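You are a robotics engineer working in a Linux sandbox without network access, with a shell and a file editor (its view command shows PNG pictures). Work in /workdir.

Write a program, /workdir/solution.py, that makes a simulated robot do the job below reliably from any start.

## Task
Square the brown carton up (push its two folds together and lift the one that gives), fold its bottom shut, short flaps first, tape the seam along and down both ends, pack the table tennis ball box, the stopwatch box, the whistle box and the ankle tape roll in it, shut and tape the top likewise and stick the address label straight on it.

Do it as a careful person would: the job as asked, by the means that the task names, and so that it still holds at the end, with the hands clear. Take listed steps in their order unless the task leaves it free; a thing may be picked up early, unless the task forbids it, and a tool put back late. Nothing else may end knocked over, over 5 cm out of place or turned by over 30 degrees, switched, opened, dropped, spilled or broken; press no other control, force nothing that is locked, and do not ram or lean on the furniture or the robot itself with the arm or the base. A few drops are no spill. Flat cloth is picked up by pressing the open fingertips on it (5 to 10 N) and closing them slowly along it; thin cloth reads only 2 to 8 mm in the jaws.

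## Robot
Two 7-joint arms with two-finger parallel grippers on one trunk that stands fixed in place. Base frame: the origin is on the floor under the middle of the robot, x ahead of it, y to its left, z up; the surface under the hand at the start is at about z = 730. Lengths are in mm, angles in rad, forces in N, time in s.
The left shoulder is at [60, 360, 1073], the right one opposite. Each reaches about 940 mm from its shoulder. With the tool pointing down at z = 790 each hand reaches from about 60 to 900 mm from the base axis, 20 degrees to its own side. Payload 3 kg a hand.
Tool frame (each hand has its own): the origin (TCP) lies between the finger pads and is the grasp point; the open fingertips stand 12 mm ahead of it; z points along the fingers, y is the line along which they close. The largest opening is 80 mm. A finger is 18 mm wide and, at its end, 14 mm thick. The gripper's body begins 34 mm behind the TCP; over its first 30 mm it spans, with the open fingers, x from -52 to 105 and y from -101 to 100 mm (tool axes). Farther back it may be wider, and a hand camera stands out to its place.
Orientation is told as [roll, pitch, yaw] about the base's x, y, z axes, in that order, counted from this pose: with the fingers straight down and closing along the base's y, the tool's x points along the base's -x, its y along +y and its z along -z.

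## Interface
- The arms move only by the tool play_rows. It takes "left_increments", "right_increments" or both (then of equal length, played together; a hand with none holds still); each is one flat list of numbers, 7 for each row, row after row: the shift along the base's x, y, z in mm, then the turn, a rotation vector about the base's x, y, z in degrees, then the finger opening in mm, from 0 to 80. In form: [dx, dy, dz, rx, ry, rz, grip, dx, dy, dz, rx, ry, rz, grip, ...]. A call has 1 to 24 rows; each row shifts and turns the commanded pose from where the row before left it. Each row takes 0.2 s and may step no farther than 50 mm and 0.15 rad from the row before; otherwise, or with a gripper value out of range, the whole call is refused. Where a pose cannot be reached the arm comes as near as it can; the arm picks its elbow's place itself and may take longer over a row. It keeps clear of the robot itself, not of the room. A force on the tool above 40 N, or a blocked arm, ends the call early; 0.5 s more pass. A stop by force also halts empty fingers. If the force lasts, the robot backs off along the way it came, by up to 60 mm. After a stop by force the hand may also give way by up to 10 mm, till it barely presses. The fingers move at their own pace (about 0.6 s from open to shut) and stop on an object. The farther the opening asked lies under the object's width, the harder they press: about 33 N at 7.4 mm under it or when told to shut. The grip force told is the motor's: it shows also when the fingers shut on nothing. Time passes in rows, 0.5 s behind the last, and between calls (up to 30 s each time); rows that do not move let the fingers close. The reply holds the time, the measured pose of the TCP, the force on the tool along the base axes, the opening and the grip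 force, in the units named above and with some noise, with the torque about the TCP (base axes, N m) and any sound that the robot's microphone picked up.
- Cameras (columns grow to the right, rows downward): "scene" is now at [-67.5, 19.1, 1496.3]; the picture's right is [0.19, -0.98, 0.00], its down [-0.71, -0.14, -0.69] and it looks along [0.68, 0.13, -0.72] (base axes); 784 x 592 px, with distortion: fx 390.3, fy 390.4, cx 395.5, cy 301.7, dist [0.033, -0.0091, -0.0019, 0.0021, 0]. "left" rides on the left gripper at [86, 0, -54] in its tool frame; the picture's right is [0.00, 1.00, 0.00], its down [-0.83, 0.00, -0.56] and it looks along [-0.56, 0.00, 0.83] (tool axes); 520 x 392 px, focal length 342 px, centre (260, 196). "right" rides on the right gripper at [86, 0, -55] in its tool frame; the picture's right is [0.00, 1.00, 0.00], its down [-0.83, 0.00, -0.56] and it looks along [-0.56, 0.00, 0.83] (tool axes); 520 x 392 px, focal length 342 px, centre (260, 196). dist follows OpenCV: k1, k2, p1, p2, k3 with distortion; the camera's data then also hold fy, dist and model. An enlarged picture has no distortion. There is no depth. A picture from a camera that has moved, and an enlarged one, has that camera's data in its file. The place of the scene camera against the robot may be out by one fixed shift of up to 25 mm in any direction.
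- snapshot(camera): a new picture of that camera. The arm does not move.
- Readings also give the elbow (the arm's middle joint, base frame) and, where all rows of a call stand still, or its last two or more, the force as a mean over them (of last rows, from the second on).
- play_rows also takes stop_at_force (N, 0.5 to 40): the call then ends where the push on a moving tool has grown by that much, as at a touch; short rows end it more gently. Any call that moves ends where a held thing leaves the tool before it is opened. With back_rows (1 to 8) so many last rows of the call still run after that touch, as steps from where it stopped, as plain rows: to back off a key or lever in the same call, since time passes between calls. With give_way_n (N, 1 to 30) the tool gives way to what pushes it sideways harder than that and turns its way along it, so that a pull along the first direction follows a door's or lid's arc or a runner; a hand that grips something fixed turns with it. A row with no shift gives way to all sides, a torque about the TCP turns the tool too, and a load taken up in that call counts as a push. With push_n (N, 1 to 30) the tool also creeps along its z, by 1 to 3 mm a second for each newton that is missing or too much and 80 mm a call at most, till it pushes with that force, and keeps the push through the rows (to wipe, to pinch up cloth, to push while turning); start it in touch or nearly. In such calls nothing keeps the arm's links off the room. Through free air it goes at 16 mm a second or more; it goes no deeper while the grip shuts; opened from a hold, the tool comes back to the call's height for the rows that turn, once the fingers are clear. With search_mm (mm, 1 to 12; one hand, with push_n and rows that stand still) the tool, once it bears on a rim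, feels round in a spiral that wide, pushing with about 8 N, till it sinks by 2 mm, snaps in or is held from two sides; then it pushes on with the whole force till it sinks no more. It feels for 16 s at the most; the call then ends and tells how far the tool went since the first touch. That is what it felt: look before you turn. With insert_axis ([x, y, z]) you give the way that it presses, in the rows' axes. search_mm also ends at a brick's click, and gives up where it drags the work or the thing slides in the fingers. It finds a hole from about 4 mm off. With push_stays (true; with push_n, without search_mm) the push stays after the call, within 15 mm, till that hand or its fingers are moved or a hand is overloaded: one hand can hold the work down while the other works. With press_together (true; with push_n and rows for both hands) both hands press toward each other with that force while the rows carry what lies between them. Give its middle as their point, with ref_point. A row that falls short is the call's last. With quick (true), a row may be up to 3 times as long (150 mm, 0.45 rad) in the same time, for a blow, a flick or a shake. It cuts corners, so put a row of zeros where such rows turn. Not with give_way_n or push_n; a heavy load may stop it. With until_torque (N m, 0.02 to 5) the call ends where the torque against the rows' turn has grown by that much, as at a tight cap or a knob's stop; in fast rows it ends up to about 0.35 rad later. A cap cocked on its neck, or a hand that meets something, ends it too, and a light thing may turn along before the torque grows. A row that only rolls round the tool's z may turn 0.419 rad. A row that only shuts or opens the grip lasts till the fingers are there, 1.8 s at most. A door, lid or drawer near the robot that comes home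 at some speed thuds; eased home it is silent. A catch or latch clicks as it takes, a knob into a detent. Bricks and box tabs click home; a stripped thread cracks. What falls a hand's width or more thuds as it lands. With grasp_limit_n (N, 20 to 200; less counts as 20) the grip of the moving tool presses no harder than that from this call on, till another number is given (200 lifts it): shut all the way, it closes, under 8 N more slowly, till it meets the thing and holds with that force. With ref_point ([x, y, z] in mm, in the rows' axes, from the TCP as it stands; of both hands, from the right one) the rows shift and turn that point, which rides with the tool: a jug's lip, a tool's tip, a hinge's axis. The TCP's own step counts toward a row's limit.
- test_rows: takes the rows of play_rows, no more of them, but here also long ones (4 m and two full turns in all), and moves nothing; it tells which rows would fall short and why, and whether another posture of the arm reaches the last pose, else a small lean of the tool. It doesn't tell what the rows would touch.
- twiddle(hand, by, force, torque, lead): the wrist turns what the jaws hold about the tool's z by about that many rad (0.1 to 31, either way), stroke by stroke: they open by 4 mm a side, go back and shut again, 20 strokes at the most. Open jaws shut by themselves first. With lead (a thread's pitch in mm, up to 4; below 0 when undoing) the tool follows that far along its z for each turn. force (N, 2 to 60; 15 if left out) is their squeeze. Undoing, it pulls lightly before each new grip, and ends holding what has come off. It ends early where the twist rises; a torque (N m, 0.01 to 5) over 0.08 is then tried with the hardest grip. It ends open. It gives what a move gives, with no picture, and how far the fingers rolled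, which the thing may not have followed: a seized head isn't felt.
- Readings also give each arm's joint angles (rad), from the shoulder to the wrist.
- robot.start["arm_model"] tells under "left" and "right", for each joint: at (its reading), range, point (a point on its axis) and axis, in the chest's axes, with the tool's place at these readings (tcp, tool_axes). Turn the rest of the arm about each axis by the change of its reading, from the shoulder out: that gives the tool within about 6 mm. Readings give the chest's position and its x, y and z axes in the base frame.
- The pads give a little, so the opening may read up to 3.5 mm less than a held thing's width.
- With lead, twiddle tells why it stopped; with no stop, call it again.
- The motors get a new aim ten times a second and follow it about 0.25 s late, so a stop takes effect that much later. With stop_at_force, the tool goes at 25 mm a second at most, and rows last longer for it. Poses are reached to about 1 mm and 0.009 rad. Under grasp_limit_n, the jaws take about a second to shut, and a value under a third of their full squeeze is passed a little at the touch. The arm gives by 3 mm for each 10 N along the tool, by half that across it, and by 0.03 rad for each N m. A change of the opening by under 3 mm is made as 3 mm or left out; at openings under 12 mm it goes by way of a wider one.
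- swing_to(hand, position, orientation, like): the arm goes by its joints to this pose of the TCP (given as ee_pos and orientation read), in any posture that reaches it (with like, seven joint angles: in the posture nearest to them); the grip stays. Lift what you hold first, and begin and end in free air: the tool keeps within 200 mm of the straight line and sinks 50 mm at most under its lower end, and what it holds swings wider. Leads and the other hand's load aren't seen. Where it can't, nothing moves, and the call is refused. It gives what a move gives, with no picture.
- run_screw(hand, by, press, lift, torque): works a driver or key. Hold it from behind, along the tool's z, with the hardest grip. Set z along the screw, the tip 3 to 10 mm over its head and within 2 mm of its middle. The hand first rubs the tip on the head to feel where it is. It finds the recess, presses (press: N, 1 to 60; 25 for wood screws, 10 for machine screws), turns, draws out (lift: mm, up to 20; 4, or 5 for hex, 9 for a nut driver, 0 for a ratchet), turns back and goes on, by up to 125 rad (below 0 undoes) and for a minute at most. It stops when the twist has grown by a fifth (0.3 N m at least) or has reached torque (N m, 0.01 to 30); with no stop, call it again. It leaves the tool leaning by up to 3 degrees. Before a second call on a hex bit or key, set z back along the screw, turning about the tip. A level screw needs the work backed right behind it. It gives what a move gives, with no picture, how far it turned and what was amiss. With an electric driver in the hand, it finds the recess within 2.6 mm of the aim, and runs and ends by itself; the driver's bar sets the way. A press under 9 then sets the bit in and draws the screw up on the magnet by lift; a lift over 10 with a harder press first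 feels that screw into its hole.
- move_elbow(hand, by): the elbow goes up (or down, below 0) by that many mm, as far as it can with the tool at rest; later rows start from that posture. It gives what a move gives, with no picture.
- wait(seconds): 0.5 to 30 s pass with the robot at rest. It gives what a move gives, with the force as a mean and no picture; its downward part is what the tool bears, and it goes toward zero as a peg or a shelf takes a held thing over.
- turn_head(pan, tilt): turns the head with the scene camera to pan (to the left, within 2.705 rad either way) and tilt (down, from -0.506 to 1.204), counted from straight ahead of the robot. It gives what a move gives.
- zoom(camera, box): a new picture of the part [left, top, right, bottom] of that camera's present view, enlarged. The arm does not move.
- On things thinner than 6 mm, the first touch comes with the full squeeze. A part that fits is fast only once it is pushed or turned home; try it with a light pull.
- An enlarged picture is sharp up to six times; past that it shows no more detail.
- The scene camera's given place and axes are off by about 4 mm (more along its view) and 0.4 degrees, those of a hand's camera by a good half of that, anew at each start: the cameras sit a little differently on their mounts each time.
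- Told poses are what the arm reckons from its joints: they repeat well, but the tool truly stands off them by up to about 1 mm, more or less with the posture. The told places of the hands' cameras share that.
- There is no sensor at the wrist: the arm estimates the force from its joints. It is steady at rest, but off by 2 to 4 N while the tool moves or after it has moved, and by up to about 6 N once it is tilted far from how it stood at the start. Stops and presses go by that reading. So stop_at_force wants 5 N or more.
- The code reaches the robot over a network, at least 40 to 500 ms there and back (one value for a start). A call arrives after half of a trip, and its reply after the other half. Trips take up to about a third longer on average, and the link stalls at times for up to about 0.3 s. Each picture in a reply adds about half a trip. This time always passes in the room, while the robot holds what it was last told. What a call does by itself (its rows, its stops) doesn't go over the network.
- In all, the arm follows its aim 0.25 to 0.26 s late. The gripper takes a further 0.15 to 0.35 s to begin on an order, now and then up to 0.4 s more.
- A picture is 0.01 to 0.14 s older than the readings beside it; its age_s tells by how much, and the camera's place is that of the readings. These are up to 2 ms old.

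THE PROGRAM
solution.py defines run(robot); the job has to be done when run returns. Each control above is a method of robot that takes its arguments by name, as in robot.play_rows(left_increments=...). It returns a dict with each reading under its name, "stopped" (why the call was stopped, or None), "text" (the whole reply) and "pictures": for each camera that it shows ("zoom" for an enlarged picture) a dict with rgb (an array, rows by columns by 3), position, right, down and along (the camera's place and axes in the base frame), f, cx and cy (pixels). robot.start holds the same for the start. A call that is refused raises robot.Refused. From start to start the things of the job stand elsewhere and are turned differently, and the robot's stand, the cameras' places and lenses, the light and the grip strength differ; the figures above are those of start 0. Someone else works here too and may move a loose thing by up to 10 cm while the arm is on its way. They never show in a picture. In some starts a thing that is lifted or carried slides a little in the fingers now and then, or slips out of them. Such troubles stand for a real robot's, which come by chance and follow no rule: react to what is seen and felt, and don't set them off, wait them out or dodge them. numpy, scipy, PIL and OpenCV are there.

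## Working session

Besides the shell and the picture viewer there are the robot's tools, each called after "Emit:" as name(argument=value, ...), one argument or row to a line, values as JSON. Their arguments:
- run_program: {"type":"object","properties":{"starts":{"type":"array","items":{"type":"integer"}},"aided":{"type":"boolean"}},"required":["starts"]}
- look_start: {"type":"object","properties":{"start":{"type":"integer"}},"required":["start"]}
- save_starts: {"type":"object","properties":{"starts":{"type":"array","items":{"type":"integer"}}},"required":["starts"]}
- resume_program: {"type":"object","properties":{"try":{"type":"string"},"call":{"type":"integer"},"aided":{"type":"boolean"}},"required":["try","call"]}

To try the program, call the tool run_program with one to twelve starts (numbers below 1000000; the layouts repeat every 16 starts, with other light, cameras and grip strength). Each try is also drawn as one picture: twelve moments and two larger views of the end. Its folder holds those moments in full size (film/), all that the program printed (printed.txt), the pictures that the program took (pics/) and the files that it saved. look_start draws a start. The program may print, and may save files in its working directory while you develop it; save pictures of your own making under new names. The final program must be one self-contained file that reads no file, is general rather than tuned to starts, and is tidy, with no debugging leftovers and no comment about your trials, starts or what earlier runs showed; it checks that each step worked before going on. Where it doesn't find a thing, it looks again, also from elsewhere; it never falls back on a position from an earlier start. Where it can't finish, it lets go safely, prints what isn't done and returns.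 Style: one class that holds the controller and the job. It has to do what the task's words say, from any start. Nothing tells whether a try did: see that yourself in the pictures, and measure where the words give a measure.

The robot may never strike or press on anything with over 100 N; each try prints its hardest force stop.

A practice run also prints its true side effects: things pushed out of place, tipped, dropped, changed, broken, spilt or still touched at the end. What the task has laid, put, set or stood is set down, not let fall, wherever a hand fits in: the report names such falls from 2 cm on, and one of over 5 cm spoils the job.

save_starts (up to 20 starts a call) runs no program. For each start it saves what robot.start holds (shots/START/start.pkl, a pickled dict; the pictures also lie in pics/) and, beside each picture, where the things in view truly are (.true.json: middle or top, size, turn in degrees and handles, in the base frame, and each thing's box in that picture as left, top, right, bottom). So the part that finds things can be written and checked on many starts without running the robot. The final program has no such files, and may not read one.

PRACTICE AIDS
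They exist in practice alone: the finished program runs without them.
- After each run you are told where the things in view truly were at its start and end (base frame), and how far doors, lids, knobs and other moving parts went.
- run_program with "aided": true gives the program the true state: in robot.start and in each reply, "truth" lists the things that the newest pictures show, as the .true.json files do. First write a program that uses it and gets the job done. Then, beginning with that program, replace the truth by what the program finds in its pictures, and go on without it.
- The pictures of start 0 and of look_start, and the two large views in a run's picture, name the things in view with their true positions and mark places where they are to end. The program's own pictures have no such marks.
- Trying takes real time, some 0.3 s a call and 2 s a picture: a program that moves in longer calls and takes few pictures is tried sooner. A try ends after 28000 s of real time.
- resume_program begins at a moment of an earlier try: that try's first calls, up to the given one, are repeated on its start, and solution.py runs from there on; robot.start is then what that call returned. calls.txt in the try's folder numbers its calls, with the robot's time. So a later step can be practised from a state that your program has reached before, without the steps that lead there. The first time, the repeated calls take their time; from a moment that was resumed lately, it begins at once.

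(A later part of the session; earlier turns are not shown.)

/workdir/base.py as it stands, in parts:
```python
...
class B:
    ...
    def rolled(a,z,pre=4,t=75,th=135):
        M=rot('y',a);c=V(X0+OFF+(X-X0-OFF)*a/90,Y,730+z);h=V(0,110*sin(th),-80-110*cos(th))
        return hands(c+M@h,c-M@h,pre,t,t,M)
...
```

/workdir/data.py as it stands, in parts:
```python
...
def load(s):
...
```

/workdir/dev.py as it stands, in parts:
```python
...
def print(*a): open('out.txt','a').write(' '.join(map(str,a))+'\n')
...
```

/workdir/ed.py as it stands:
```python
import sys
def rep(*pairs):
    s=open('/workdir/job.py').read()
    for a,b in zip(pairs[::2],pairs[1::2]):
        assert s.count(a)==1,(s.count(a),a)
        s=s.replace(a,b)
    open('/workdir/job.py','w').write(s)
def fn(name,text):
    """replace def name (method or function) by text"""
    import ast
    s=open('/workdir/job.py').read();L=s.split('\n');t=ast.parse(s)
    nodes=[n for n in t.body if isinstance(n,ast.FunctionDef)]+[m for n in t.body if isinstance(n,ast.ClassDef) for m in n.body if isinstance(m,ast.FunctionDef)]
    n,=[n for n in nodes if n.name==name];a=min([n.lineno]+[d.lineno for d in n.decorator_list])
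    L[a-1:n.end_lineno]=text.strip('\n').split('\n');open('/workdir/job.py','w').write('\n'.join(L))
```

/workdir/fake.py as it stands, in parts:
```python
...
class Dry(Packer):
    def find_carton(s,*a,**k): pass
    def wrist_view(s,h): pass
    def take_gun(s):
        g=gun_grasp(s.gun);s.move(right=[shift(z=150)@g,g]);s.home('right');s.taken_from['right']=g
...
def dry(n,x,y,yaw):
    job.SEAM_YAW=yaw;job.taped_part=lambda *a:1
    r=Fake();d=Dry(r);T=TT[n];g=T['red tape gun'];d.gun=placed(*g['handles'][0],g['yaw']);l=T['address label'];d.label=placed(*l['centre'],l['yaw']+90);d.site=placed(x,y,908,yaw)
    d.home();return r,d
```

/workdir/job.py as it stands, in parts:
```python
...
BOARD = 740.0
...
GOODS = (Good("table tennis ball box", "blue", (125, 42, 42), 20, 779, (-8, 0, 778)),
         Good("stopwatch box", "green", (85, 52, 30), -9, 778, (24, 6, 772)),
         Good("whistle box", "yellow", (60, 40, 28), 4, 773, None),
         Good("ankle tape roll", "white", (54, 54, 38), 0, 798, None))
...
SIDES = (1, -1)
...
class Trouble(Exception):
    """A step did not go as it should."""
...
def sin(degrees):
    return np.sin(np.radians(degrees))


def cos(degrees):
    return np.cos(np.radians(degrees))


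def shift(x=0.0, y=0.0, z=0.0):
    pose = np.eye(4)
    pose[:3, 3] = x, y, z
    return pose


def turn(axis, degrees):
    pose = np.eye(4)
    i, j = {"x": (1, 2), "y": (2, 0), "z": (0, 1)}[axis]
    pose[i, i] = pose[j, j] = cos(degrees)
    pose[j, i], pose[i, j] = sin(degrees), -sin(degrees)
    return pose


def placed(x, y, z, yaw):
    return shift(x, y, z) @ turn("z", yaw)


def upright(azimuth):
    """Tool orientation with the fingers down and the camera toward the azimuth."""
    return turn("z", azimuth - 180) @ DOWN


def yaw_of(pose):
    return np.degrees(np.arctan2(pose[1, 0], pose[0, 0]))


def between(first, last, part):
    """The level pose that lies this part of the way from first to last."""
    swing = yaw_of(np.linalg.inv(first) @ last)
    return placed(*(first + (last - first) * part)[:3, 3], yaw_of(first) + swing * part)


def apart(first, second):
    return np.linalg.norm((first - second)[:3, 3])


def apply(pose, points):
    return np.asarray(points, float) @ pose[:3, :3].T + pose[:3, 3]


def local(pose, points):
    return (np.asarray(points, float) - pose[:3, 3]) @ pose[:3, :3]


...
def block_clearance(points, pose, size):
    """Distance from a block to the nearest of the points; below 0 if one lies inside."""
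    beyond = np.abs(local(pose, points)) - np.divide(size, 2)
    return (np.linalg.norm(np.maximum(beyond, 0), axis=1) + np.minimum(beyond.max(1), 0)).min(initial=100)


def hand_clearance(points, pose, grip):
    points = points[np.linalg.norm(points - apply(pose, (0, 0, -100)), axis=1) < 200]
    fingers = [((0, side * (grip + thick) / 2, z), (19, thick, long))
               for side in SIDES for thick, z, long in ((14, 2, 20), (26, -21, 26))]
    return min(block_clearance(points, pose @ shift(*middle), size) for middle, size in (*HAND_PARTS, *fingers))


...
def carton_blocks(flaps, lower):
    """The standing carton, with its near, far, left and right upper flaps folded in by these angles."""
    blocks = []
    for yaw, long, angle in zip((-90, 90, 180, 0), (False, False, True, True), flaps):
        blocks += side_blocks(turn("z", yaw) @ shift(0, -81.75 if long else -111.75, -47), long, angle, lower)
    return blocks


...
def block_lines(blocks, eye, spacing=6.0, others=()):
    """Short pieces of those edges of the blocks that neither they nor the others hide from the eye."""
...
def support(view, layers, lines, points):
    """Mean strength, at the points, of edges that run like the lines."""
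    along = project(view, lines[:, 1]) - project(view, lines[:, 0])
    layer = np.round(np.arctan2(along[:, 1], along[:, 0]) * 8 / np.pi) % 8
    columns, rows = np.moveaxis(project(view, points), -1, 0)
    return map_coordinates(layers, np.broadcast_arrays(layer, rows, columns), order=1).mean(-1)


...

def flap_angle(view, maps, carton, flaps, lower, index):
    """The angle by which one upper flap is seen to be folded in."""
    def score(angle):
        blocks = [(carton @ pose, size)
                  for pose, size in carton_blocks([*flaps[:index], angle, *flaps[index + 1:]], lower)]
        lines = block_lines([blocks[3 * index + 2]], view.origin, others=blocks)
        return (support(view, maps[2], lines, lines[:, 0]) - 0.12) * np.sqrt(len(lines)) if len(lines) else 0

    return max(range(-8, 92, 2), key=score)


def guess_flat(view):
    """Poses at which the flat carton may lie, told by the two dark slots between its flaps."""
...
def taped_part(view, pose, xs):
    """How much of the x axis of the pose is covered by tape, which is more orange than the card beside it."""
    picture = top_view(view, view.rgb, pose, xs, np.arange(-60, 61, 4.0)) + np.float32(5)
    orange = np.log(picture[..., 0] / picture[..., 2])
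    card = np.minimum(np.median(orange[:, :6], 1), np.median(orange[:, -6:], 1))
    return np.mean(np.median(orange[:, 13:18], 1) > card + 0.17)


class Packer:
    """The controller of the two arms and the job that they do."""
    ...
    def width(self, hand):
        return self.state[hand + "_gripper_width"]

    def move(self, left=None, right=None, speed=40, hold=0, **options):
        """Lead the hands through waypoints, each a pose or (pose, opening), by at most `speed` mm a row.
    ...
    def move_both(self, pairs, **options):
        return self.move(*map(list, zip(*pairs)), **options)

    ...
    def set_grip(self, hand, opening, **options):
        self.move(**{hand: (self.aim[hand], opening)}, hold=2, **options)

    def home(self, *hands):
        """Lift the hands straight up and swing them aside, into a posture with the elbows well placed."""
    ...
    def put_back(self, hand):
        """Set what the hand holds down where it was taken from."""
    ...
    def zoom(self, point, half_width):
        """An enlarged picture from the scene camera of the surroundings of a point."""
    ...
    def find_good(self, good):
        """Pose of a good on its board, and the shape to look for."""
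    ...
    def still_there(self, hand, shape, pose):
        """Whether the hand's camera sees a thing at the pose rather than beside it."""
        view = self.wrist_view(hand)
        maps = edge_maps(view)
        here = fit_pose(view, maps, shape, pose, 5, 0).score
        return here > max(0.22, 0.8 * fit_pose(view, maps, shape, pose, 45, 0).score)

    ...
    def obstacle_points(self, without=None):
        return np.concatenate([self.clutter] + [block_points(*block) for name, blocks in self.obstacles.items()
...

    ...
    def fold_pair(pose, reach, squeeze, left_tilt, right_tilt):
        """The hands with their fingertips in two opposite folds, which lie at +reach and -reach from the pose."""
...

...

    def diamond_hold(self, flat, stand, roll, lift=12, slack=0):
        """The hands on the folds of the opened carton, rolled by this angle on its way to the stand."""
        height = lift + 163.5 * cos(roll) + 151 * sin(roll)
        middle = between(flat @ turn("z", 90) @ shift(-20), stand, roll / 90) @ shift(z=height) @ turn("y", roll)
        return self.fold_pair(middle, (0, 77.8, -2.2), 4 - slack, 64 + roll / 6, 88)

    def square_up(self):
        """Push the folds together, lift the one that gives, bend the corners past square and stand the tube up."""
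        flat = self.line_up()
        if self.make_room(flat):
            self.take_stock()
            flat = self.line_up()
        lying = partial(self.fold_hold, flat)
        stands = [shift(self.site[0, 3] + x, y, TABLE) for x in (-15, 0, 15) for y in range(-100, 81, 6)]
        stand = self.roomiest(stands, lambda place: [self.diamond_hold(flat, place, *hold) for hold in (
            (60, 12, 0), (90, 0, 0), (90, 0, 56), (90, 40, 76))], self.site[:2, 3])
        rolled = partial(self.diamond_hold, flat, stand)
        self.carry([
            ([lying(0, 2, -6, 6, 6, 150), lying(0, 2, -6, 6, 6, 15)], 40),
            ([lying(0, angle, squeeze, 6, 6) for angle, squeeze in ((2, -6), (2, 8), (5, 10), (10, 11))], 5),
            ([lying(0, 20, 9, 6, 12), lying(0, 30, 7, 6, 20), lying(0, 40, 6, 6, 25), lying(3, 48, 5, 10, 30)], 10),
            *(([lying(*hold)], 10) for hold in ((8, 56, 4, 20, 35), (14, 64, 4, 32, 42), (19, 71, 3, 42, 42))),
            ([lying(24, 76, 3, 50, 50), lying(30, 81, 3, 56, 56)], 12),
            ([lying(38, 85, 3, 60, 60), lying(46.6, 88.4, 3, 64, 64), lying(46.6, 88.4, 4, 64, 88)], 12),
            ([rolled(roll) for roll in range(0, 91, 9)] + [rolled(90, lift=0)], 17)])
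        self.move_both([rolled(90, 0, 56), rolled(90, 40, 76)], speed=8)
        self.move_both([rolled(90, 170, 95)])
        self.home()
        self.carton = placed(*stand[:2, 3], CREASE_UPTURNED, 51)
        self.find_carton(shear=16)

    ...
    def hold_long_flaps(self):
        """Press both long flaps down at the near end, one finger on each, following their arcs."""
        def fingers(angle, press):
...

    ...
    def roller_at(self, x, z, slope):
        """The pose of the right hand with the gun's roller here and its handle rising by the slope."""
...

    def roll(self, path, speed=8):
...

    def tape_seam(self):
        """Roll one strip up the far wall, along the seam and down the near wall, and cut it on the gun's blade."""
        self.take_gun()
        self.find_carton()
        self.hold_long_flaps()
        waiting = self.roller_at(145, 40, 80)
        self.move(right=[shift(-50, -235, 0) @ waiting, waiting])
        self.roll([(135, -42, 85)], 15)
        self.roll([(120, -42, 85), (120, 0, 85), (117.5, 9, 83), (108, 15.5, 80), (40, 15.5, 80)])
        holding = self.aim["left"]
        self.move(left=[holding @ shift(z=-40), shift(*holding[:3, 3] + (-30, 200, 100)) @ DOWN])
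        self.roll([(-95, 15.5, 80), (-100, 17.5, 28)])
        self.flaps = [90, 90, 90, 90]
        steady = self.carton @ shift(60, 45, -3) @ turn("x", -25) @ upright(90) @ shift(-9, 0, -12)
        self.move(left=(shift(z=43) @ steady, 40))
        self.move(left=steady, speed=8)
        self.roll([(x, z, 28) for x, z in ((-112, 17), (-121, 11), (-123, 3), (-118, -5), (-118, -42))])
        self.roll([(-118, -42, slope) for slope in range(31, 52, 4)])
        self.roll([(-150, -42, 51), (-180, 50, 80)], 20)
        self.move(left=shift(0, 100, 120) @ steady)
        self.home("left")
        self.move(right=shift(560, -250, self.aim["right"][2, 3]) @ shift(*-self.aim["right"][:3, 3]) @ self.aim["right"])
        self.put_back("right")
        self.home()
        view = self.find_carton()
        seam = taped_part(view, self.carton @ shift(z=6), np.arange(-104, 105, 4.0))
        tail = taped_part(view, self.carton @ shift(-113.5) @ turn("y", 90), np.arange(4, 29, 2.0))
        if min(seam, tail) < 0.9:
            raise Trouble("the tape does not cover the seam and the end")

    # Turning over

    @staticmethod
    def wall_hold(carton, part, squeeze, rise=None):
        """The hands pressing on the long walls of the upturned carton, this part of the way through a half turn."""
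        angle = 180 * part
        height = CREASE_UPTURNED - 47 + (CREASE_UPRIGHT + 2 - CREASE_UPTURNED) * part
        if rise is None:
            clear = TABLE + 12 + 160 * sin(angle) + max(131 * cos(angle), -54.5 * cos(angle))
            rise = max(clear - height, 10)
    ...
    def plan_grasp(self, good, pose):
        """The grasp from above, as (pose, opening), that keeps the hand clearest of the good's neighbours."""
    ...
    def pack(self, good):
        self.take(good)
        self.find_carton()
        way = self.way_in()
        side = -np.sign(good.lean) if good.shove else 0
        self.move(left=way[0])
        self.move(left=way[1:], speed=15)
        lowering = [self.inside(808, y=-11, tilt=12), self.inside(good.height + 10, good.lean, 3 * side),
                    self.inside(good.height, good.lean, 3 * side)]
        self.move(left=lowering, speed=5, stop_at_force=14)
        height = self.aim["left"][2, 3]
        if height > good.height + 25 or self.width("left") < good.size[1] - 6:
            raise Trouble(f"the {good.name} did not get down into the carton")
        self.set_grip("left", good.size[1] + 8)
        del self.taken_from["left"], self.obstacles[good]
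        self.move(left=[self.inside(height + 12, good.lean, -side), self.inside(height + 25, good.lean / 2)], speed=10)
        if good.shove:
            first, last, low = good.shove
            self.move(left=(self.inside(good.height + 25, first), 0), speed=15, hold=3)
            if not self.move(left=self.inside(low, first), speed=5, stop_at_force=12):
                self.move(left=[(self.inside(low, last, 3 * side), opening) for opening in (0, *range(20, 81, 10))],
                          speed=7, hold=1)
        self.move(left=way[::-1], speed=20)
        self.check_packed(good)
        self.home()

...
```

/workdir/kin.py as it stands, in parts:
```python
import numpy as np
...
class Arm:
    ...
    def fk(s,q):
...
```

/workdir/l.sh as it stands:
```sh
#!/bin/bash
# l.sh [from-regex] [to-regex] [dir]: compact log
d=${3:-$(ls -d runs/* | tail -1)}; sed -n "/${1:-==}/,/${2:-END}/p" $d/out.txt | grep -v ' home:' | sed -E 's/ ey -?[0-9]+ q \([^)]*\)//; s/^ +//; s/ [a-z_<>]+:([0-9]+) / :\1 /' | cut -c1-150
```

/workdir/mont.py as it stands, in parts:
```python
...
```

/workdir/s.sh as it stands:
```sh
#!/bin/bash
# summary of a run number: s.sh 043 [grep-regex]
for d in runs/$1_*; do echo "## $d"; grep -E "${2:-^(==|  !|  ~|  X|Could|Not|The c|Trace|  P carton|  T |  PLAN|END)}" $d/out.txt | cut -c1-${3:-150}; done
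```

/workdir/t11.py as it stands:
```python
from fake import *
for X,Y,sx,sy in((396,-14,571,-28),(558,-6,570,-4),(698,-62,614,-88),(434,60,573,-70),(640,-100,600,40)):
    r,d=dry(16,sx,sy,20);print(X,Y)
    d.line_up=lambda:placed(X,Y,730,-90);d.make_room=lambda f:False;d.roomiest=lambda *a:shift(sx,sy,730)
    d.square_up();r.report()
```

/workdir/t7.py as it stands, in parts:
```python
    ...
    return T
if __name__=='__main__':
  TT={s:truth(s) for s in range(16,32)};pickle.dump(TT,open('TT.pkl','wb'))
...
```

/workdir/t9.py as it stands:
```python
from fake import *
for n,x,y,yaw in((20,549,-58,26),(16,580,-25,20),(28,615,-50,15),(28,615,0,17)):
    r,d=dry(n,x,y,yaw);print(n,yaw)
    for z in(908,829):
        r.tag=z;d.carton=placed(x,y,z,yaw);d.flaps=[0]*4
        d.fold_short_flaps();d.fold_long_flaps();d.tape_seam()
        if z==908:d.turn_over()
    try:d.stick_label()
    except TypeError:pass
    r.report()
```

```bash
cd /workdir && ./s.sh 054 '^(==|  !|  ~|  X|Could|Not|The c|Trace|END|  taped|  G|  P still)' 110
```

```text
## runs/054_start20
== look the table over c0 t0.0 real0
== square the carton up c32 t31.1 real45
  ~ c56 address label moved (2,16,0) t 0
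  ~ c58 red tape gun moved (-3,-5,0) t 0
  ~ c60 label feeder moved (-1,4,0) t 0
== set the carton straight for its bottom c62 t91.5 real127
== fold the short bottom flaps c73 t114.6 real157
  X 
Could not fold the short bottom flaps: a short flap did not stay folded
END t136.5 real182
## runs/054_start22
== look the table over c0 t0.0 real0
== square the carton up c32 t33.0 real46
== set the carton straight for its bottom c63 t94.9 real130
== fold the short bottom flaps c74 t118.1 real160
== fold the long bottom flaps c88 t148.0 real196
== tape the bottom c105 t185.7 real238
  ! c119 heard: rip, rip
  ! c121 heard: rip, rip, rip, rip
  ! c122 heard: rip
  ! c125 heard: rip
  ! c126 stopped in row 8 (right hand): passed its limit at 41 N (the readings are from after the stop); cp is
  X move:1176 < roll:912 < tape_seam:931
  G gun in hand (-5,5,-4) (-4,-4,3) ff 32.1
Could not tape the bottom: stopped in row 8 (right hand): the force on the tool passed its limit at 41 N (the 
  ! c131 heard: snap
  ~ c133 red tape gun moved (-6,0,1) t 1
END t254.5 real333
## runs/054_start28
== look the table over c0 t0.0 real0
== square the carton up c31 t43.0 real51
== set the carton straight for its bottom c61 t114.9 real143
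== fold the short bottom flaps c72 t143.8 real179
== fold the long bottom flaps c86 t179.8 real217
== tape the bottom c103 t224.1 real260
  ! c117 heard: rip, rip, rip
  ! c119 heard: rip, rip, rip, rip
  ! c120 heard: rip
  ! c123 heard: rip, rip
  ! c124 heard: snap
  taped 1.0
  taped 1.0
== turn the carton over c139 t316.3 real382
== pack the table tennis ball box c150 t346.2 real411
  P still True 0.64 0.64
  ! c156 stopped in row 9 (left hand): changed by as much as was asked; cp now lies on the row's line, as far 
  P still True 0.63 0.63
  ! c164 stopped in row 9 (left hand): changed by as much as was asked; cp now lies on the row's line, as far 
  P still True 0.63 0.63
  ! c172 stopped in row 9 (left hand): changed by as much as was asked; cp now lies on the row's line, as far 
  P still True 0.62 0.62
  ! c180 stopped in row 9 (left hand): changed by as much as was asked; cp now lies on the row's line, as far 
  P still True 0.63 0.63
  ! c188 stopped in row 9 (left hand): changed by as much as was asked; cp now lies on the row's line, as far 
  X 
Could not pack the table tennis ball box: the table tennis ball box could not be taken
END t435.7 real493
```

```bash
cd /workdir && grep -E 'PLAN|square_up:77[89]|P carton|  T ' runs/054_start20/out.txt | sed -E 's/ ey.*//' | cut -c1-140; echo; ./l.sh 'c121' 'Could' runs/054_start22 ; grep -E 'P carton' runs/054_start22/out.txt | tail -2; echo; ./l.sh 'c120' 'c126' runs/054_start28;  ./l.sh 'pack the' 'c157' runs/054_start28 | head -8; python3 mont.py v/m.png 3 520 $(ls runs/054_start20/pics/*zoom.png | tail -2 | head -1) $(ls runs/054_start22/pics/*zoom.png | tail -1) $(ls runs/054_start28/pics/*zoom.png | tail -2 | head -1)
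```

```text
  PLAN (556,-20,27) front 256.0 room ['(40,43)', '(54,75)', '(67,80)', '(94,60)', '(100,66)', '(100,58)', '(24,49)']
  PLAN (432,-14,-90) front 256.0 room ['(17,13)', '(28,43)']
  PLAN (571,-40,0) front 256.0 room ['(76,77)', '(30,39)', '(0,1)', '(14,23)']
    L square_up:778 c56 (561,122,921) e (0.9,-0.5,0.2) F (0,-2,-0) w 25.8
    R square_up:778 c56 (565,-201,920) e (-1.4,0.4,-1.3) F (-0,-1,-5) w 25.8
    L square_up:779 c58 (561,141,1051) e (1.2,0.0,0.4) F (-0,0,2) w 25.8
    R square_up:779 c58 (566,-220,1050) e (-0.7,0.1,-1.1) F (3,-2,-2) w 25.8
  P carton c61 s0.52 (573,-44,55) err (12.7,1.1,0.5) shear -8.6/None [0, 0, 0, 0] 
  T (567,-55,908,55) t 90
  P carton c63 s0.51 (574,-44,56) err (12.7,0.8,0.5) shear -8.5/None [0, 0, 0, 0] 
  T (567,-55,908,55) t 90
  P carton c72 s0.51 (556,-20,27) err (-0.3,0.4,0.2) shear -3.7/-3.8 [0, 0, 0, 0] 
  T (556,-20,908,27) t 90
  P carton c74 s0.51 (555,-20,27) err (-0.6,0.5,0.2) shear -3.7/-3.8 [0, -2, 0, 0] 
  T (556,-20,908,27) t 90
  P carton c80 s0.49 (554,-18,31) err (0.3,-0.1,-0.2) shear 1.0/1.0 [34, -2, 0, 0] 
  T (554,-18,908,31) t 90 rbf=63
  T (554,-18,908,31) t 90 rbf=63

! c121 heard: rip, rip, rip, rip
! c122 heard: rip
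R :925 c122 (357,-111,1040) e (-0.4,0.6,0.7) F (-4,2,-3) w 22.0 Tq[-0.12, 0.61, -0.11]
L :928 c123 (625,35,961) e (0.1,-0.8,-2.0) F (-1,-1,-0) w 40.0 
L :929 c124 (626,34,928) e (0.8,-1.1,8.5) F (-2,-2,20) w 40.0 
! c125 heard: rip
R :930 c125 (334,-118,986) e (-7.3,-0.5,5.5) F (-30,-10,16) w 27.6 Tq[0.47, -0.66, -0.04]
! c126 stopped in row 8 (right hand): passed its limit at 41 N (the readings are from after the stop); cp is now the measured one
R :931 c126 (358,-109,1012) e (0.0,0.0,0.0) F (-4,2,-5) w 23.7 Tq[-0.07, 0.65, -0.01]
X :1176 < roll:912 < tape_seam:931
T (614,-13,908,28) t 90
G gun in hand (-5,5,-4) (-4,-4,3) ff 32.1
Could not tape the bottom: stopped in row 8 (right hand): the force on the tool passed its limit at 41 N (the readings are from after the stop); the c
  P carton c104 s0.49 (584,-25,21) err (-0.2,-0.7,-0.1) shear 0.0/0.2 [64, 62, 40, 44] 
  P carton c114 s0.49 (584,-25,21) err (-0.3,-0.6,-0.1) shear 0.0/0.2 [64, 62, 40, 44] 

! c120 heard: rip
R :925 c120 (383,-121,1040) e (-1.8,0.8,0.8) F (-2,1,-4) w 21.8 Tq[0.06, 0.43, -0.09]
L :928 c121 (661,8,963) e (0.4,-0.1,0.1) F (1,-1,-2) w 39.8 
L :929 c122 (660,7,929) e (0.2,-1.7,9.0) F (-2,-1,18) w 39.8 
! c123 heard: rip, rip
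R :930 c123 (363,-128,981) e (-4.3,0.0,1.2) F (-9,0,-5) w 22.1 Tq[-0.4, 1.1, 0.07]
! c124 heard: snap
R :931 c124 (416,-111,1028) e (-4.3,-0.4,1.3) F (-10,-3,-3) w 22.1 Tq[-0.28, 1.15, -0.28]
R :932 c125 (443,-102,1142) e (-2.8,0.8,2.0) F (-3,2,-6) w 22.1 Tq[-0.07, 0.46, -0.34]
L :933 c126 (661,108,1038) e (0.9,-0.3,-1.3) F (0,0,-1) w 39.8 
== pack the table tennis ball box c150 t346.2 real411
P table tennis ball box (736,262,90) s0.75 err (-1.7,3.5,-0.0) z740.0 t0
L :996 c153 (737,253,812) e (0.7,-0.9,0.7) F (0,1,-1) w 79.8 
P still True 0.64 0.64
L :998 c155 (737,253,812) e (0.2,-0.7,0.5) F (-0,1,-2) w 56.2 
! c156 stopped in row 9 (left hand): changed by as much as was asked; cp now lies on the row's line, as far along as the tool got
L :999 c156 (736,254,786) e (0.0,0.0,0.0) F (-3,0,-0) w 55.9 
Could not pack the table tennis ball box: the table tennis ball box could not be taken
```

View /workdir/v/m.png

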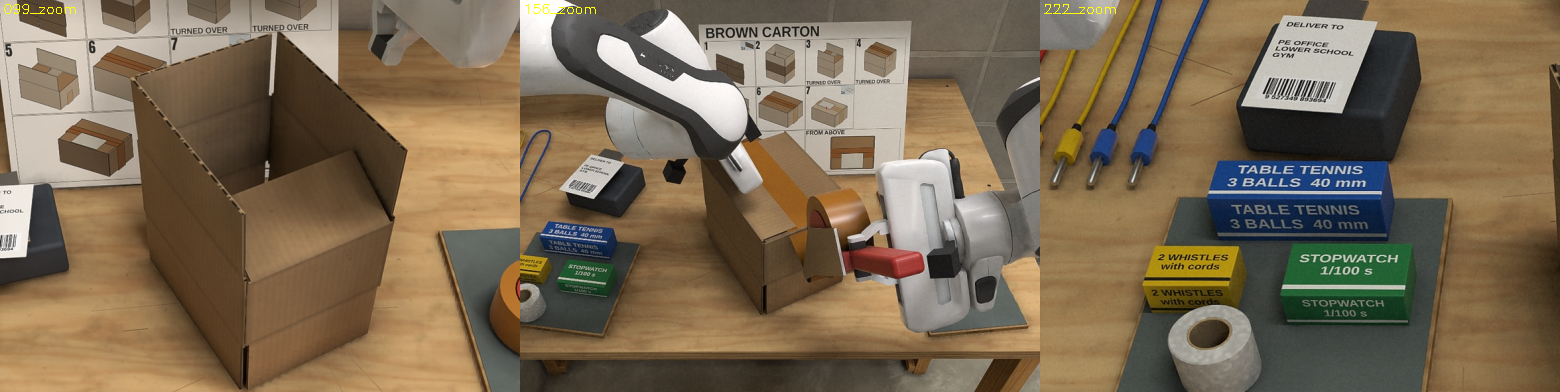

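```bash
cd /workdir && cat > t12.py <<'E'
import job,json,glob,pickle
from job import *
def loadall(fn):
    try:
        f=open(fn,'rb')
        while 1: yield pickle.load(f)
    except Exception: pass
def pic(fn,fix=(0,)*6):
    j=json.load(open(fn.replace('.png','.json')));j['rgb']=cv2.imread(fn)[...,::-1];return j
if __name__=='__main__':
    st=[x for x in loadall('runs/054_start28/stage.pkl')][-1][3]
    d=Packer.__new__(Packer);vars(d).update(st);d.obstacles={{g.name:g for g in GOODS}.get(a,a):b for a,b in d.obstacles.items()}
    g,o=d.plan_grasp(GOODS[0],placed(736,262,761,90));print(g.round(2),o)
    fs=sorted(glob.glob('runs/054_start28/pics/*zoom.png'))[:6];print(fs,json.load(open(fs[1].replace('.png','.json'))))
    print(d.obstacles['feeder'][0][0][:3,3])
    T=pickle.load(open('TT.pkl','rb'))
    print(T[28]['label feeder'],T[28]['address label'])
    for n,t in T.items():
        b=t['table tennis ball box'];l=t['address label'];P=placed(*b['centre'],(b['yaw']-40)%180+40-90)
        c=local(P,apply(placed(*l['centre'],l['yaw']+90),[(-57,-38,0),(-57,38,0)]));print(n,c[:,:2].round().ravel(),[local(P,t[g.name]['centre'])[:2].round().tolist() for g in GOODS[1:]] if n in(16,20) else '')
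E
python3 t12.py; python3 mont.py v/m.png 2 784 $(ls runs/054_start28/pics/*zoom.png | sed -n 2p) $(ls runs/054_start28/pics/*left.png | tail -1)
```

```text
[[-4.00e-02  9.80e-01  1.70e-01  7.36e+02]
 [ 9.70e-01  0.00e+00  2.60e-01  2.54e+02]
 [ 2.50e-01  1.70e-01 -9.50e-01  7.79e+02]
 [ 0.00e+00  0.00e+00  0.00e+00  1.00e+00]] 56
['runs/054_start28/pics/007_zoom.png', 'runs/054_start28/pics/009_zoom.png', 'runs/054_start28/pics/010_zoom.png', 'runs/054_start28/pics/014_zoom.png', 'runs/054_start28/pics/015_zoom.png', 'runs/054_start28/pics/022_zoom.png'] {'position': [-68.3, -0.1, 1492.2], 'right': [0.0003, -1.0, 0.0], 'down': [-0.7508, -0.0002, -0.6605], 'along': [0.6605, 0.0002, -0.7508], 'f': 2206.4, 'cx': 1007.9, 'cy': 720.4, 'age_s': 0.025}
[857.32497909 263.92166952 805.        ]
{'name': 'label feeder', 'centre': [867.0, 261.0, 767.0], 'size': [120.0, 118.0, 75.0], 'yaw': -96.0, 'tilt': 0, 'foot_top_z': [730.0, 805.0]} {'name': 'address label', 'centre': [842.0, 264.0, 805.0], 'size': [76.0, 114.0, 0.0], 'yaw': -96.0, 'tilt': 0, 'foot_top_z': [804.0, 806.0]}
16 [-214. -134. -138. -136.] [[-79.0, -45.0], [-75.0, 65.0], [-148.0, 35.0]]
17 [220. -76. 227.  -1.] 
18 [-130. -136.  -57. -113.] 
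19 [ 51. -76.  79.  -6.] 
20 [ 241. -183.  209. -114.] [[80.0, 44.0], [75.0, -66.0], [149.0, -36.0]]
21 [ 57. -53.  57.  23.] 
22 [ 68. -12.  83.  63.] 
23 [102. -62.  95.  13.] 
24 [  33. -111.   45.  -36.] 
25 [ 43. -95.  41. -19.] 
26 [-210. -165. -141. -132.] 
27 [ 68. -12.  89.  61.] 
28 [ 48. -28.  56.  48.] 
29 [ 55. -29.  78.  43.] 
30 [ -90. -146.  -20. -116.] 
31 [ 98. -44.  78.  29.] 
```

View /workdir/v/m.png

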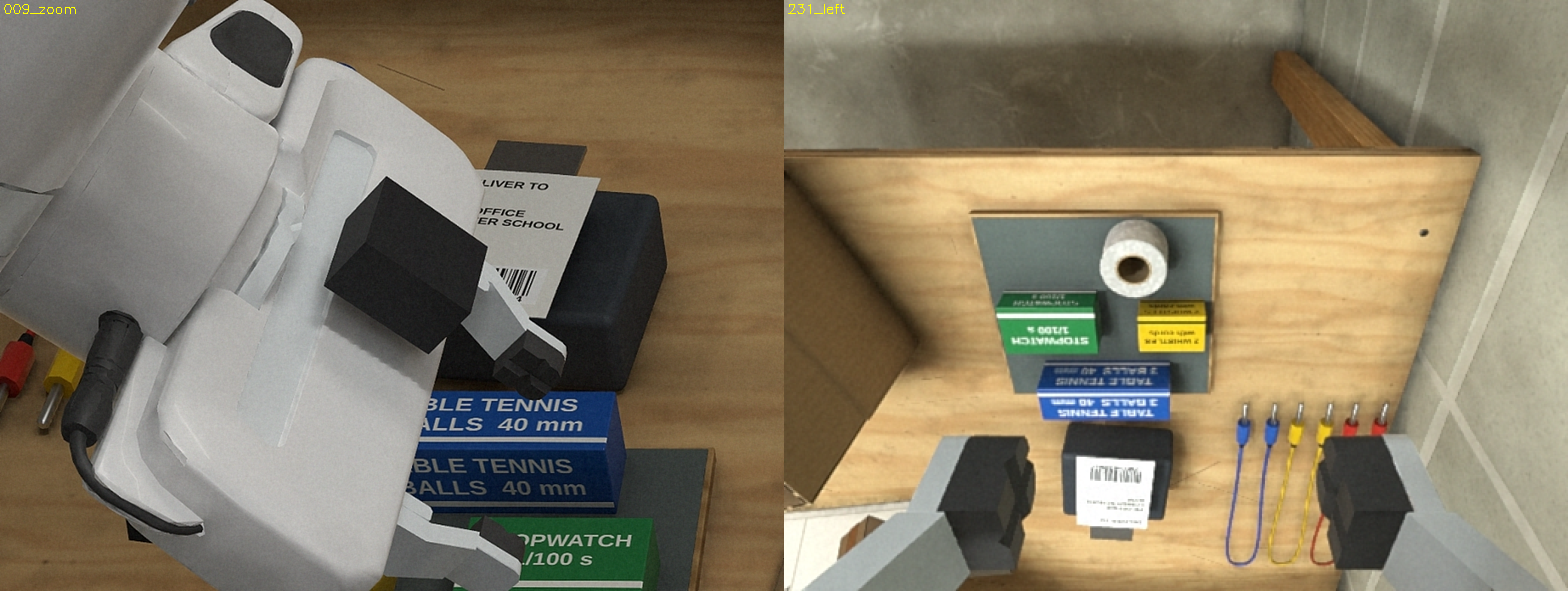

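```bash
cd /workdir && ls -d runs/04[0-2]_*|tr '\n' ' '; for s in 16 18 21; do f=$(ls runs/04[01]_start$s/out.txt | tail -1); echo $f; sed -E 's/ q ?\[[^]]*\]//; s/ +/ /g' $f | grep -v -E '^\s*$' | cut -c1-130 | tail -22 | head -16; done
```

```text
runs/040_start16 runs/040_start17 runs/040_start18 runs/040_start19 runs/040_start20 runs/040_start21 runs/040_start22 runs/040_start23 runs/041_start20 runs/041_start24 runs/041_start25 runs/041_start26 runs/041_start27 runs/041_start28 runs/041_start29 runs/041_start30 runs/041_start31 runs/042_start0 runs/040_start16/out.txt
 T 4.8 
 T 4.8 
 T 4.8 
 T 4.8 
 T 4.8 
 T 10.7 
 T 10.7 
 T 14.2 
 T 14.2 
MOVED gun 35.6 blue plug [713. 436. 737.] [713. 404. 737.] 90.0 90
HELD table tennis ball box [0. 0. 5.] 3 40.0
L [531. 422. 782.] e [ 1.2 -0.2 8.5] 0.1 F [-7.0, -1.0, 21.6] w 40.3 ey 393 [-0.2 0.4 0.1 2.3 -0.1 0.7 -0. ]
L [531. 422. 782.] e [1.8 0. 8.4] 0.3 F [-0.7, -0.1, -1.9] w 60.3 ey 393 [-0.2 0.4 0.1 2.3 -0.1 0.7 -0. ]
MOVED stopwatch box 56.6 blue plug [713. 404. 737.] [713. 436. 737.] 90.0 90
HELD stopwatch box [ 0. 1. 21.] 0 51.0
HELD whistle box [ 0. 0. 20.] 0 39.0
runs/040_start18/out.txt
 T 5.5 
 T 5.5 
 T 5.5 
 T 5.5 
 T 5.5 
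 T 13.0 
 T 13.0 
 T 16.4 
 T 16.4 
MOVED table tennis ball box 43.7 yellow plug [713. 464. 737.] [713. 496. 737.] 90.0 90
 ! stopped in row 4 (left hand): the held thing left the tool; the commanded pose is now the measured one
 T 49.8 C@[566, -69, 732]y17.0t0
 T 54.1 
HELD stopwatch box [ 0. 1. 20.] 0 51.0
HELD whistle box [ 0. 2. 16.] 1 38.9
MOVED ankle tape roll 90.4 blue plug [713. 436. 737.] [713. 404. 737.] 90.0 90
runs/040_start21/out.txt
 T 4.8 
 T 4.8 
 T 4.8 
 T 4.8 
 T 4.8 
 T 9.4 
 T 9.4 
 T 12.5 
 T 12.5 
MOVED carton 26.6 blue plug [713. 436. 737.] [713. 404. 737.] 90.0 90
MOVED gun 33.1 blue plug [713. 404. 737.] [713. 436. 737.] 90.0 90
HELD table tennis ball box [-1. 0. 20.] 0 40.6
HELD stopwatch box [-1. 0. 15.] 0 50.8
HELD whistle box [-1. 0. 20.] 0 39.4
HELD ankle tape roll [ 0. 0. 21.] 0 53.0
 T 98.9 
```

```bash
cd /workdir && python3 - <<'E'
from ed import *
rep("((14, 2, 20), (26, -21, 26))]","((18, 2, 20), (22, -14, 12), (26, -27, 14))]")
fn('flap_angle','''
def flap_angle(view, maps, carton, flaps, lower, index):
    """The angle by which one upper flap is seen to be folded in; of two that look alike, the one expected."""
    def score(angle):
        blocks = [(carton @ pose, size)
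                  for pose, size in carton_blocks([*flaps[:index], angle, *flaps[index + 1:]], lower)]
        lines = block_lines([blocks[3 * index + 2]], view.origin, others=blocks)
        weight = np.sqrt(len(lines)) * (1.4 if abs(angle - flaps[index]) < 7 else 1)
        return (support(view, maps[2], lines, lines[:, 0]) - 0.12) * weight if len(lines) else 0

    return max(range(-8, 92, 2), key=score)
''')
fn('diamond_hold','''
    def diamond_hold(self, flat, stand, roll, lift=12, slack=0):
        """The hands on the folds of the opened carton, rolled by this angle on its way to the stand.

        As they give it slack to spring open, they tip up over the things beside it.
        """
        height = lift + 163.5 * cos(roll) + 151 * sin(roll)
        middle = between(flat @ turn("z", 90) @ shift(-20), stand, roll / 90) @ shift(z=height) @ turn("y", roll)
        pair = self.fold_pair(middle, (0, 77.8, -2.2), 4 - slack, 64 + roll / 6, 88)
        return [(pose @ shift(0, -side * 25, 12) @ turn("x", -side * min(slack, 25)) @ shift(0, side * 25, -12), grip)
                for side, (pose, grip) in zip(SIDES, pair)]
''')
rep("(60, 12, 0), (90, 0, 0), (90, 0, 56), (90, 40, 76))]","(60, 12, 0), (90, 0, 0), (90, 0, 15), (90, 0, 60))]",
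"""        self.move_both([rolled(90, 0, 56), rolled(90, 40, 76)], speed=8)
""","""        self.move_both([rolled(90, 0, 12), rolled(90, 0, 25), rolled(90, 0, 60), rolled(90, 20, 80)], speed=8)
""")
fn('tape_seam','''
    def tape_seam(self):
        """Roll one strip up the far wall, along the seam and down the near wall, and cut it on the gun's blade."""
        def steady(x, y, z):
            return self.carton @ shift(x, y, z) @ turn("x", -30) @ upright(90) @ shift(-9, 0, -12), 70

        self.take_gun()
        self.find_carton()
        self.hold_long_flaps()
        waiting = self.roller_at(145, 40, 80)
        self.move(right=[shift(-50, -235, 0) @ waiting, waiting])
        self.roll([(135, -42, 85)], 15)
        self.roll([(120, -42, 85), (120, 0, 85), (117.5, 9, 83), (108, 15, 80), (50, 15, 80)])
        self.move(left=[self.aim["left"] @ shift(z=-40), steady(-70, 120, 80), steady(0, 60, 35)])
        self.move(left=steady(0, 58, -4), speed=8)
        self.roll([(-95, 15, 80), (-100, 17.5, 28)])
        self.flaps = [90, 90, 90, 90]
        self.roll([(x, z, 28) for x, z in ((-112, 17), (-121, 11), (-123, 3), (-118.5, -5), (-118.5, -42))])
        self.roll([(-118.5, -42, slope) for slope in range(31, 52, 4)])
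        self.roll([(-150, -42, 51), (-180, 50, 80)], 20)
        self.move(left=[steady(0, 58, 30), steady(0, 150, 120)])
        self.home("left")
        self.move(right=shift(*(560, -250) - self.aim["right"][:2, 3]) @ self.aim["right"])
        self.put_back("right")
        self.home()
        self.check_tape()

    def check_tape(self):
        """See that the tape covers the seam and both ends; the far one shows only to a hand's camera."""
        view = self.find_carton()
        self.move(left=[self.carton @ shift(60, 60, 130) @ upright(80), self.carton @ shift(90, 0, 45) @ upright(0)])
        far_view = self.wrist_view("left")
        self.home()
        parts = [taped_part(view, self.carton @ shift(z=6), np.arange(-104, 105, 4.0))] + [
            taped_part(seen, self.carton @ shift(end * 113.5) @ turn("y", 90), np.arange(4, 27, 2.0))
            for seen, end in ((view, -1), (far_view, 1))]
        if min(parts) < 0.8:
            raise Trouble("the tape does not cover the seam and both ends")
''')
fn('plan_grasp','''
    def plan_grasp(self, good, pose, offsets=(-10,), leans=(0, -5, 5, -10, 10)):
        """The grasp from above that keeps the hand clearest of the good's neighbours, as (room, pose, opening)."""
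        azimuths = [(yaw_of(pose) - 40) % 180 + 40]
        if good.colour == "white":
            azimuths, offsets = range(70, 191, 15), [0]
        points = self.obstacle_points(without=good)
        points = points[points[:, 2] > BOARD]
        choices = []
        for azimuth, offset, lean, play in itertools.product(azimuths, offsets, leans, (26, 20, 14)):
            top = placed(*pose[:3, 3], azimuth - 90) @ shift(0, offset, good.size[2] / 2 - 3)
            grasp = top @ turn("y", lean) @ turn("x", 15) @ upright(90), good.size[1] + play
            room = min(hand_clearance(points, *grasp), 7)
            choices.append((room + 0.1 * (play - abs(lean)) - 0.01 * abs(offset), (room, *grasp)))
        return max(choices, key=lambda choice: choice[0])[1]
''')
fn('take','''
    def grasp(self, good, pose, shape, offsets=(-10,)):
        """Close the left hand on a good if it is still at the pose; returns whether the hand holds it."""
        _, grasp, opening = self.plan_grasp(good, pose, offsets)
        self.move(left=[(shift(z=170) @ grasp, opening), shift(z=32) @ grasp])
        if self.still_there("left", shape, pose) and not self.move(left=grasp, speed=4, stop_at_force=7):
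            self.set_grip("left", 0, grasp_limit_n=20)
            if abs(self.width("left") - good.size[1] + 1) < 4.5:
                self.taken_from["left"] = grasp
                return True
            self.set_grip("left", opening)
        return False

    def draw_clear(self, good, pose, shape):
        """Take a good whose middle is hemmed in by a free end, and slide it to where there is room for the fingers."""
        place = max((pose @ shift(x, y) for x in range(-12, 13, 6) for y in range(-42, 43, 14)),
                    key=lambda place: min(self.plan_grasp(good, place, leans=[0])[0], block_clearance(
                        self.obstacle_points(without=good), place @ shift(z=6), good.size) + 1) - 0.02 * apart(place, pose))
        reach = good.size[0] / 2 - 10
        if self.grasp(good, pose, shape, np.linspace(-reach, reach, 9)):
            self.move(left=shift(*(place - pose)[:2, 3], 1) @ self.taken_from.pop("left"), speed=8)
            self.set_grip("left", good.size[1] + 14)

    def take(self, good):
        for attempt in range(6):
            pose, shape = self.find_good(good)
            if self.plan_grasp(good, pose)[0] < 4.5 and attempt % 2 == 0:
                self.draw_clear(good, pose, shape)
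            elif self.grasp(good, pose, shape):
                self.move(left=shift(z=45) @ self.aim["left"], speed=10)
                self.move(left=shift(z=990 - self.aim["left"][2, 3]) @ self.aim["left"])
                return
            self.home("left")
        raise Trouble(f"the {good.name} could not be taken")
''')
rep('self.set_grip("left", good.size[1] + 8)','self.set_grip("left", good.size[1] + 20)')
E
cat > t13.py <<'E'
from fake import *
import time
for n,T in TT.items():
    r,d=dry(n,580,-20,20);d.clutter=np.zeros((0,3));P={}
    for g in GOODS: t=T[g.name];P[g]=placed(*t['centre'],t['yaw']);d.obstacles[g]=[(P[g],g.size)]
    p=d.label;d.obstacles["feeder"] = [(p @ shift(12), (140, 76, 1)), (p @ shift(25, 0, -52), (118, 120, 48))]
    o=[]
    for g in GOODS:
        room,G,op=d.plan_grasp(g,P[g]);o.append(f'{room:.1f}/l{np.degrees(np.arcsin(G[2,1])):.0f}/p{op-g.size[1]}')
        if room<4.5:
            def grasp(good,pose,shape,offs): x=d.plan_grasp(good,pose,offs);d.taken_from['left']=x[1];d.aim['left']=x[1];o.append(f'[end {x[0]:.1f} {local(pose,x[1][:3,3]).round()}');d.G=x[1];return True
            d.grasp=grasp;t0=time.time();d.draw_clear(g,P[g],None);mv=(d.aim['left']-d.G)[:3,3];o.append(f'mv{mv.round()} {d.plan_grasp(g,shift(*mv[:2])@P[g])[0]:.1f} {time.time()-t0:.1f}s]')
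        del d.obstacles[g]
    print(n,*o)
r,d=dry(16,580,-20,20)
for p,_ in d.diamond_hold(placed(560,0,730,-90),shift(570,0,730),90,0,25): print(p[:3,2].round(2),p[:3,3].round())
E
python3 t13.py; sed -i "s/    def wrist_view(s,h): pass/    def wrist_view(s,h): pass\n    def look(s,*a): pass/" fake.py; python3 t11.py;  python3 t9.py | grep -E '^[0-9]|tape'
```

```text
16 7.0/l0/p14 7.0/l0/p26 1.0/l-10/p14 [end 7.0 [-20.  -0.  11.] mv[-1. 14.  1.] 7.0 0.1s] 7.0/l0/p26
17 7.0/l10/p26 7.0/l0/p26 3.5/l0/p26 [end 7.0 [-15.   0.  11.] mv[ 1. -6.  1.] 7.0 0.1s] 7.0/l0/p26
18 7.0/l10/p26 7.0/l0/p26 3.5/l0/p26 [end 7.0 [-15.  -0.  11.] mv[6. 1. 1.] 7.0 0.1s] 7.0/l0/p26
19 7.0/l10/p14 7.0/l0/p26 1.5/l-10/p14 [end 7.0 [-20.  -0.  11.] mv[14.  1.  1.] 7.0 0.1s] 7.0/l0/p26
20 7.0/l10/p26 7.0/l0/p26 2.7/l0/p26 [end 7.0 [-20.  -0.  11.] mv[-1. -6.  1.] 7.0 0.1s] 7.0/l0/p26
21 6.4/l10/p14 7.0/l0/p26 1.3/l-10/p14 [end 7.0 [-20.   0.  11.] mv[14.  0.  1.] 6.9 0.1s] 7.0/l0/p26
22 6.7/l0/p14 7.0/l0/p26 1.6/l-10/p14 [end 7.0 [-20.  -0.  11.] mv[14. -2.  1.] 7.0 0.1s] 7.0/l0/p26
23 7.0/l5/p14 7.0/l0/p26 1.1/l-10/p14 [end 7.0 [-20.  -0.  11.] mv[14. -1.  1.] 7.0 0.1s] 7.0/l0/p26
24 7.0/l10/p14 7.0/l0/p26 1.6/l-10/p14 [end 7.0 [-20.  -0.  11.] mv[14.  2.  1.] 7.0 0.1s] 7.0/l0/p26
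25 -1.0/l10/p26 [end 7.0 [-26.   0.  18.] mv[ 0. 12.  1.] 6.0 0.2s] 7.0/l0/p26 1.8/l-10/p14 [end 7.0 [-20.   0.  11.] mv[14. -0.  1.] 7.0 0.1s] 7.0/l0/p26
26 7.0/l0/p14 7.0/l0/p26 1.4/l-10/p14 [end 7.0 [-20.  -0.  11.] mv[ 1. 14.  1.] 7.0 0.1s] 7.0/l0/p26
27 7.0/l5/p14 7.0/l0/p26 1.8/l-10/p14 [end 7.0 [-20.  -0.  11.] mv[14. -0.  1.] 7.0 0.1s] 7.0/l0/p26
28 1.6/l10/p14 [end 7.0 [39. -0. 18.] mv[-14. -12.   1.] -2.5 0.2s] 7.0/l0/p26 1.3/l-10/p14 [end 7.0 [-20.   0.  11.] mv[14.  0.  1.] 6.9 0.1s] 7.0/l0/p26
29 5.4/l10/p14 7.0/l0/p26 0.6/l-10/p14 [end 7.0 [-20.  -0.  11.] mv[14.  1.  1.] 7.0 0.1s] 7.0/l0/p26
30 7.0/l10/p26 7.0/l0/p26 3.5/l0/p26 [end 7.0 [-15.  -0.  11.] mv[  0. -14.   1.] 7.0 0.1s] 7.0/l0/p26
31 7.0/l5/p14 7.0/l0/p26 1.3/l-10/p14 [end 7.0 [-20.   0.  11.] mv[14.  0.  1.] 6.9 0.1s] 7.0/l0/p26
[-0.17 -0.89 -0.42] [562. 121. 888.]
[-0.03  0.91 -0.42] [ 565. -120.  888.]
396 -14
    square_up l q4=2.88@776 ey=574.31@776
    square_up r q4=2.92@776
558 -6
698 -62
434 60
640 -100
    square_up l ey=442.01@776
20 26Traceback (most recent call last):
  File "/workdir/t9.py", line 8, in <module>
    try:d.stick_label()
        ~~~~~~~~~~~~~^^
  File "/workdir/job.py", line 1122, in stick_label
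    fit = fit_pose(view, edge_maps(view), partial(box_lines, LABEL_SIZE), spot, 25, 15)
                         ~~~~~~~~~^^^^^^
  File "/workdir/job.py", line 254, in edge_maps
    image = cv2.GaussianBlur(view.rgb.astype(np.float32), (0, 0), 0.9)
                             ^^^^^^^^
AttributeError: 'NoneType' object has no attribute 'rgb'
```

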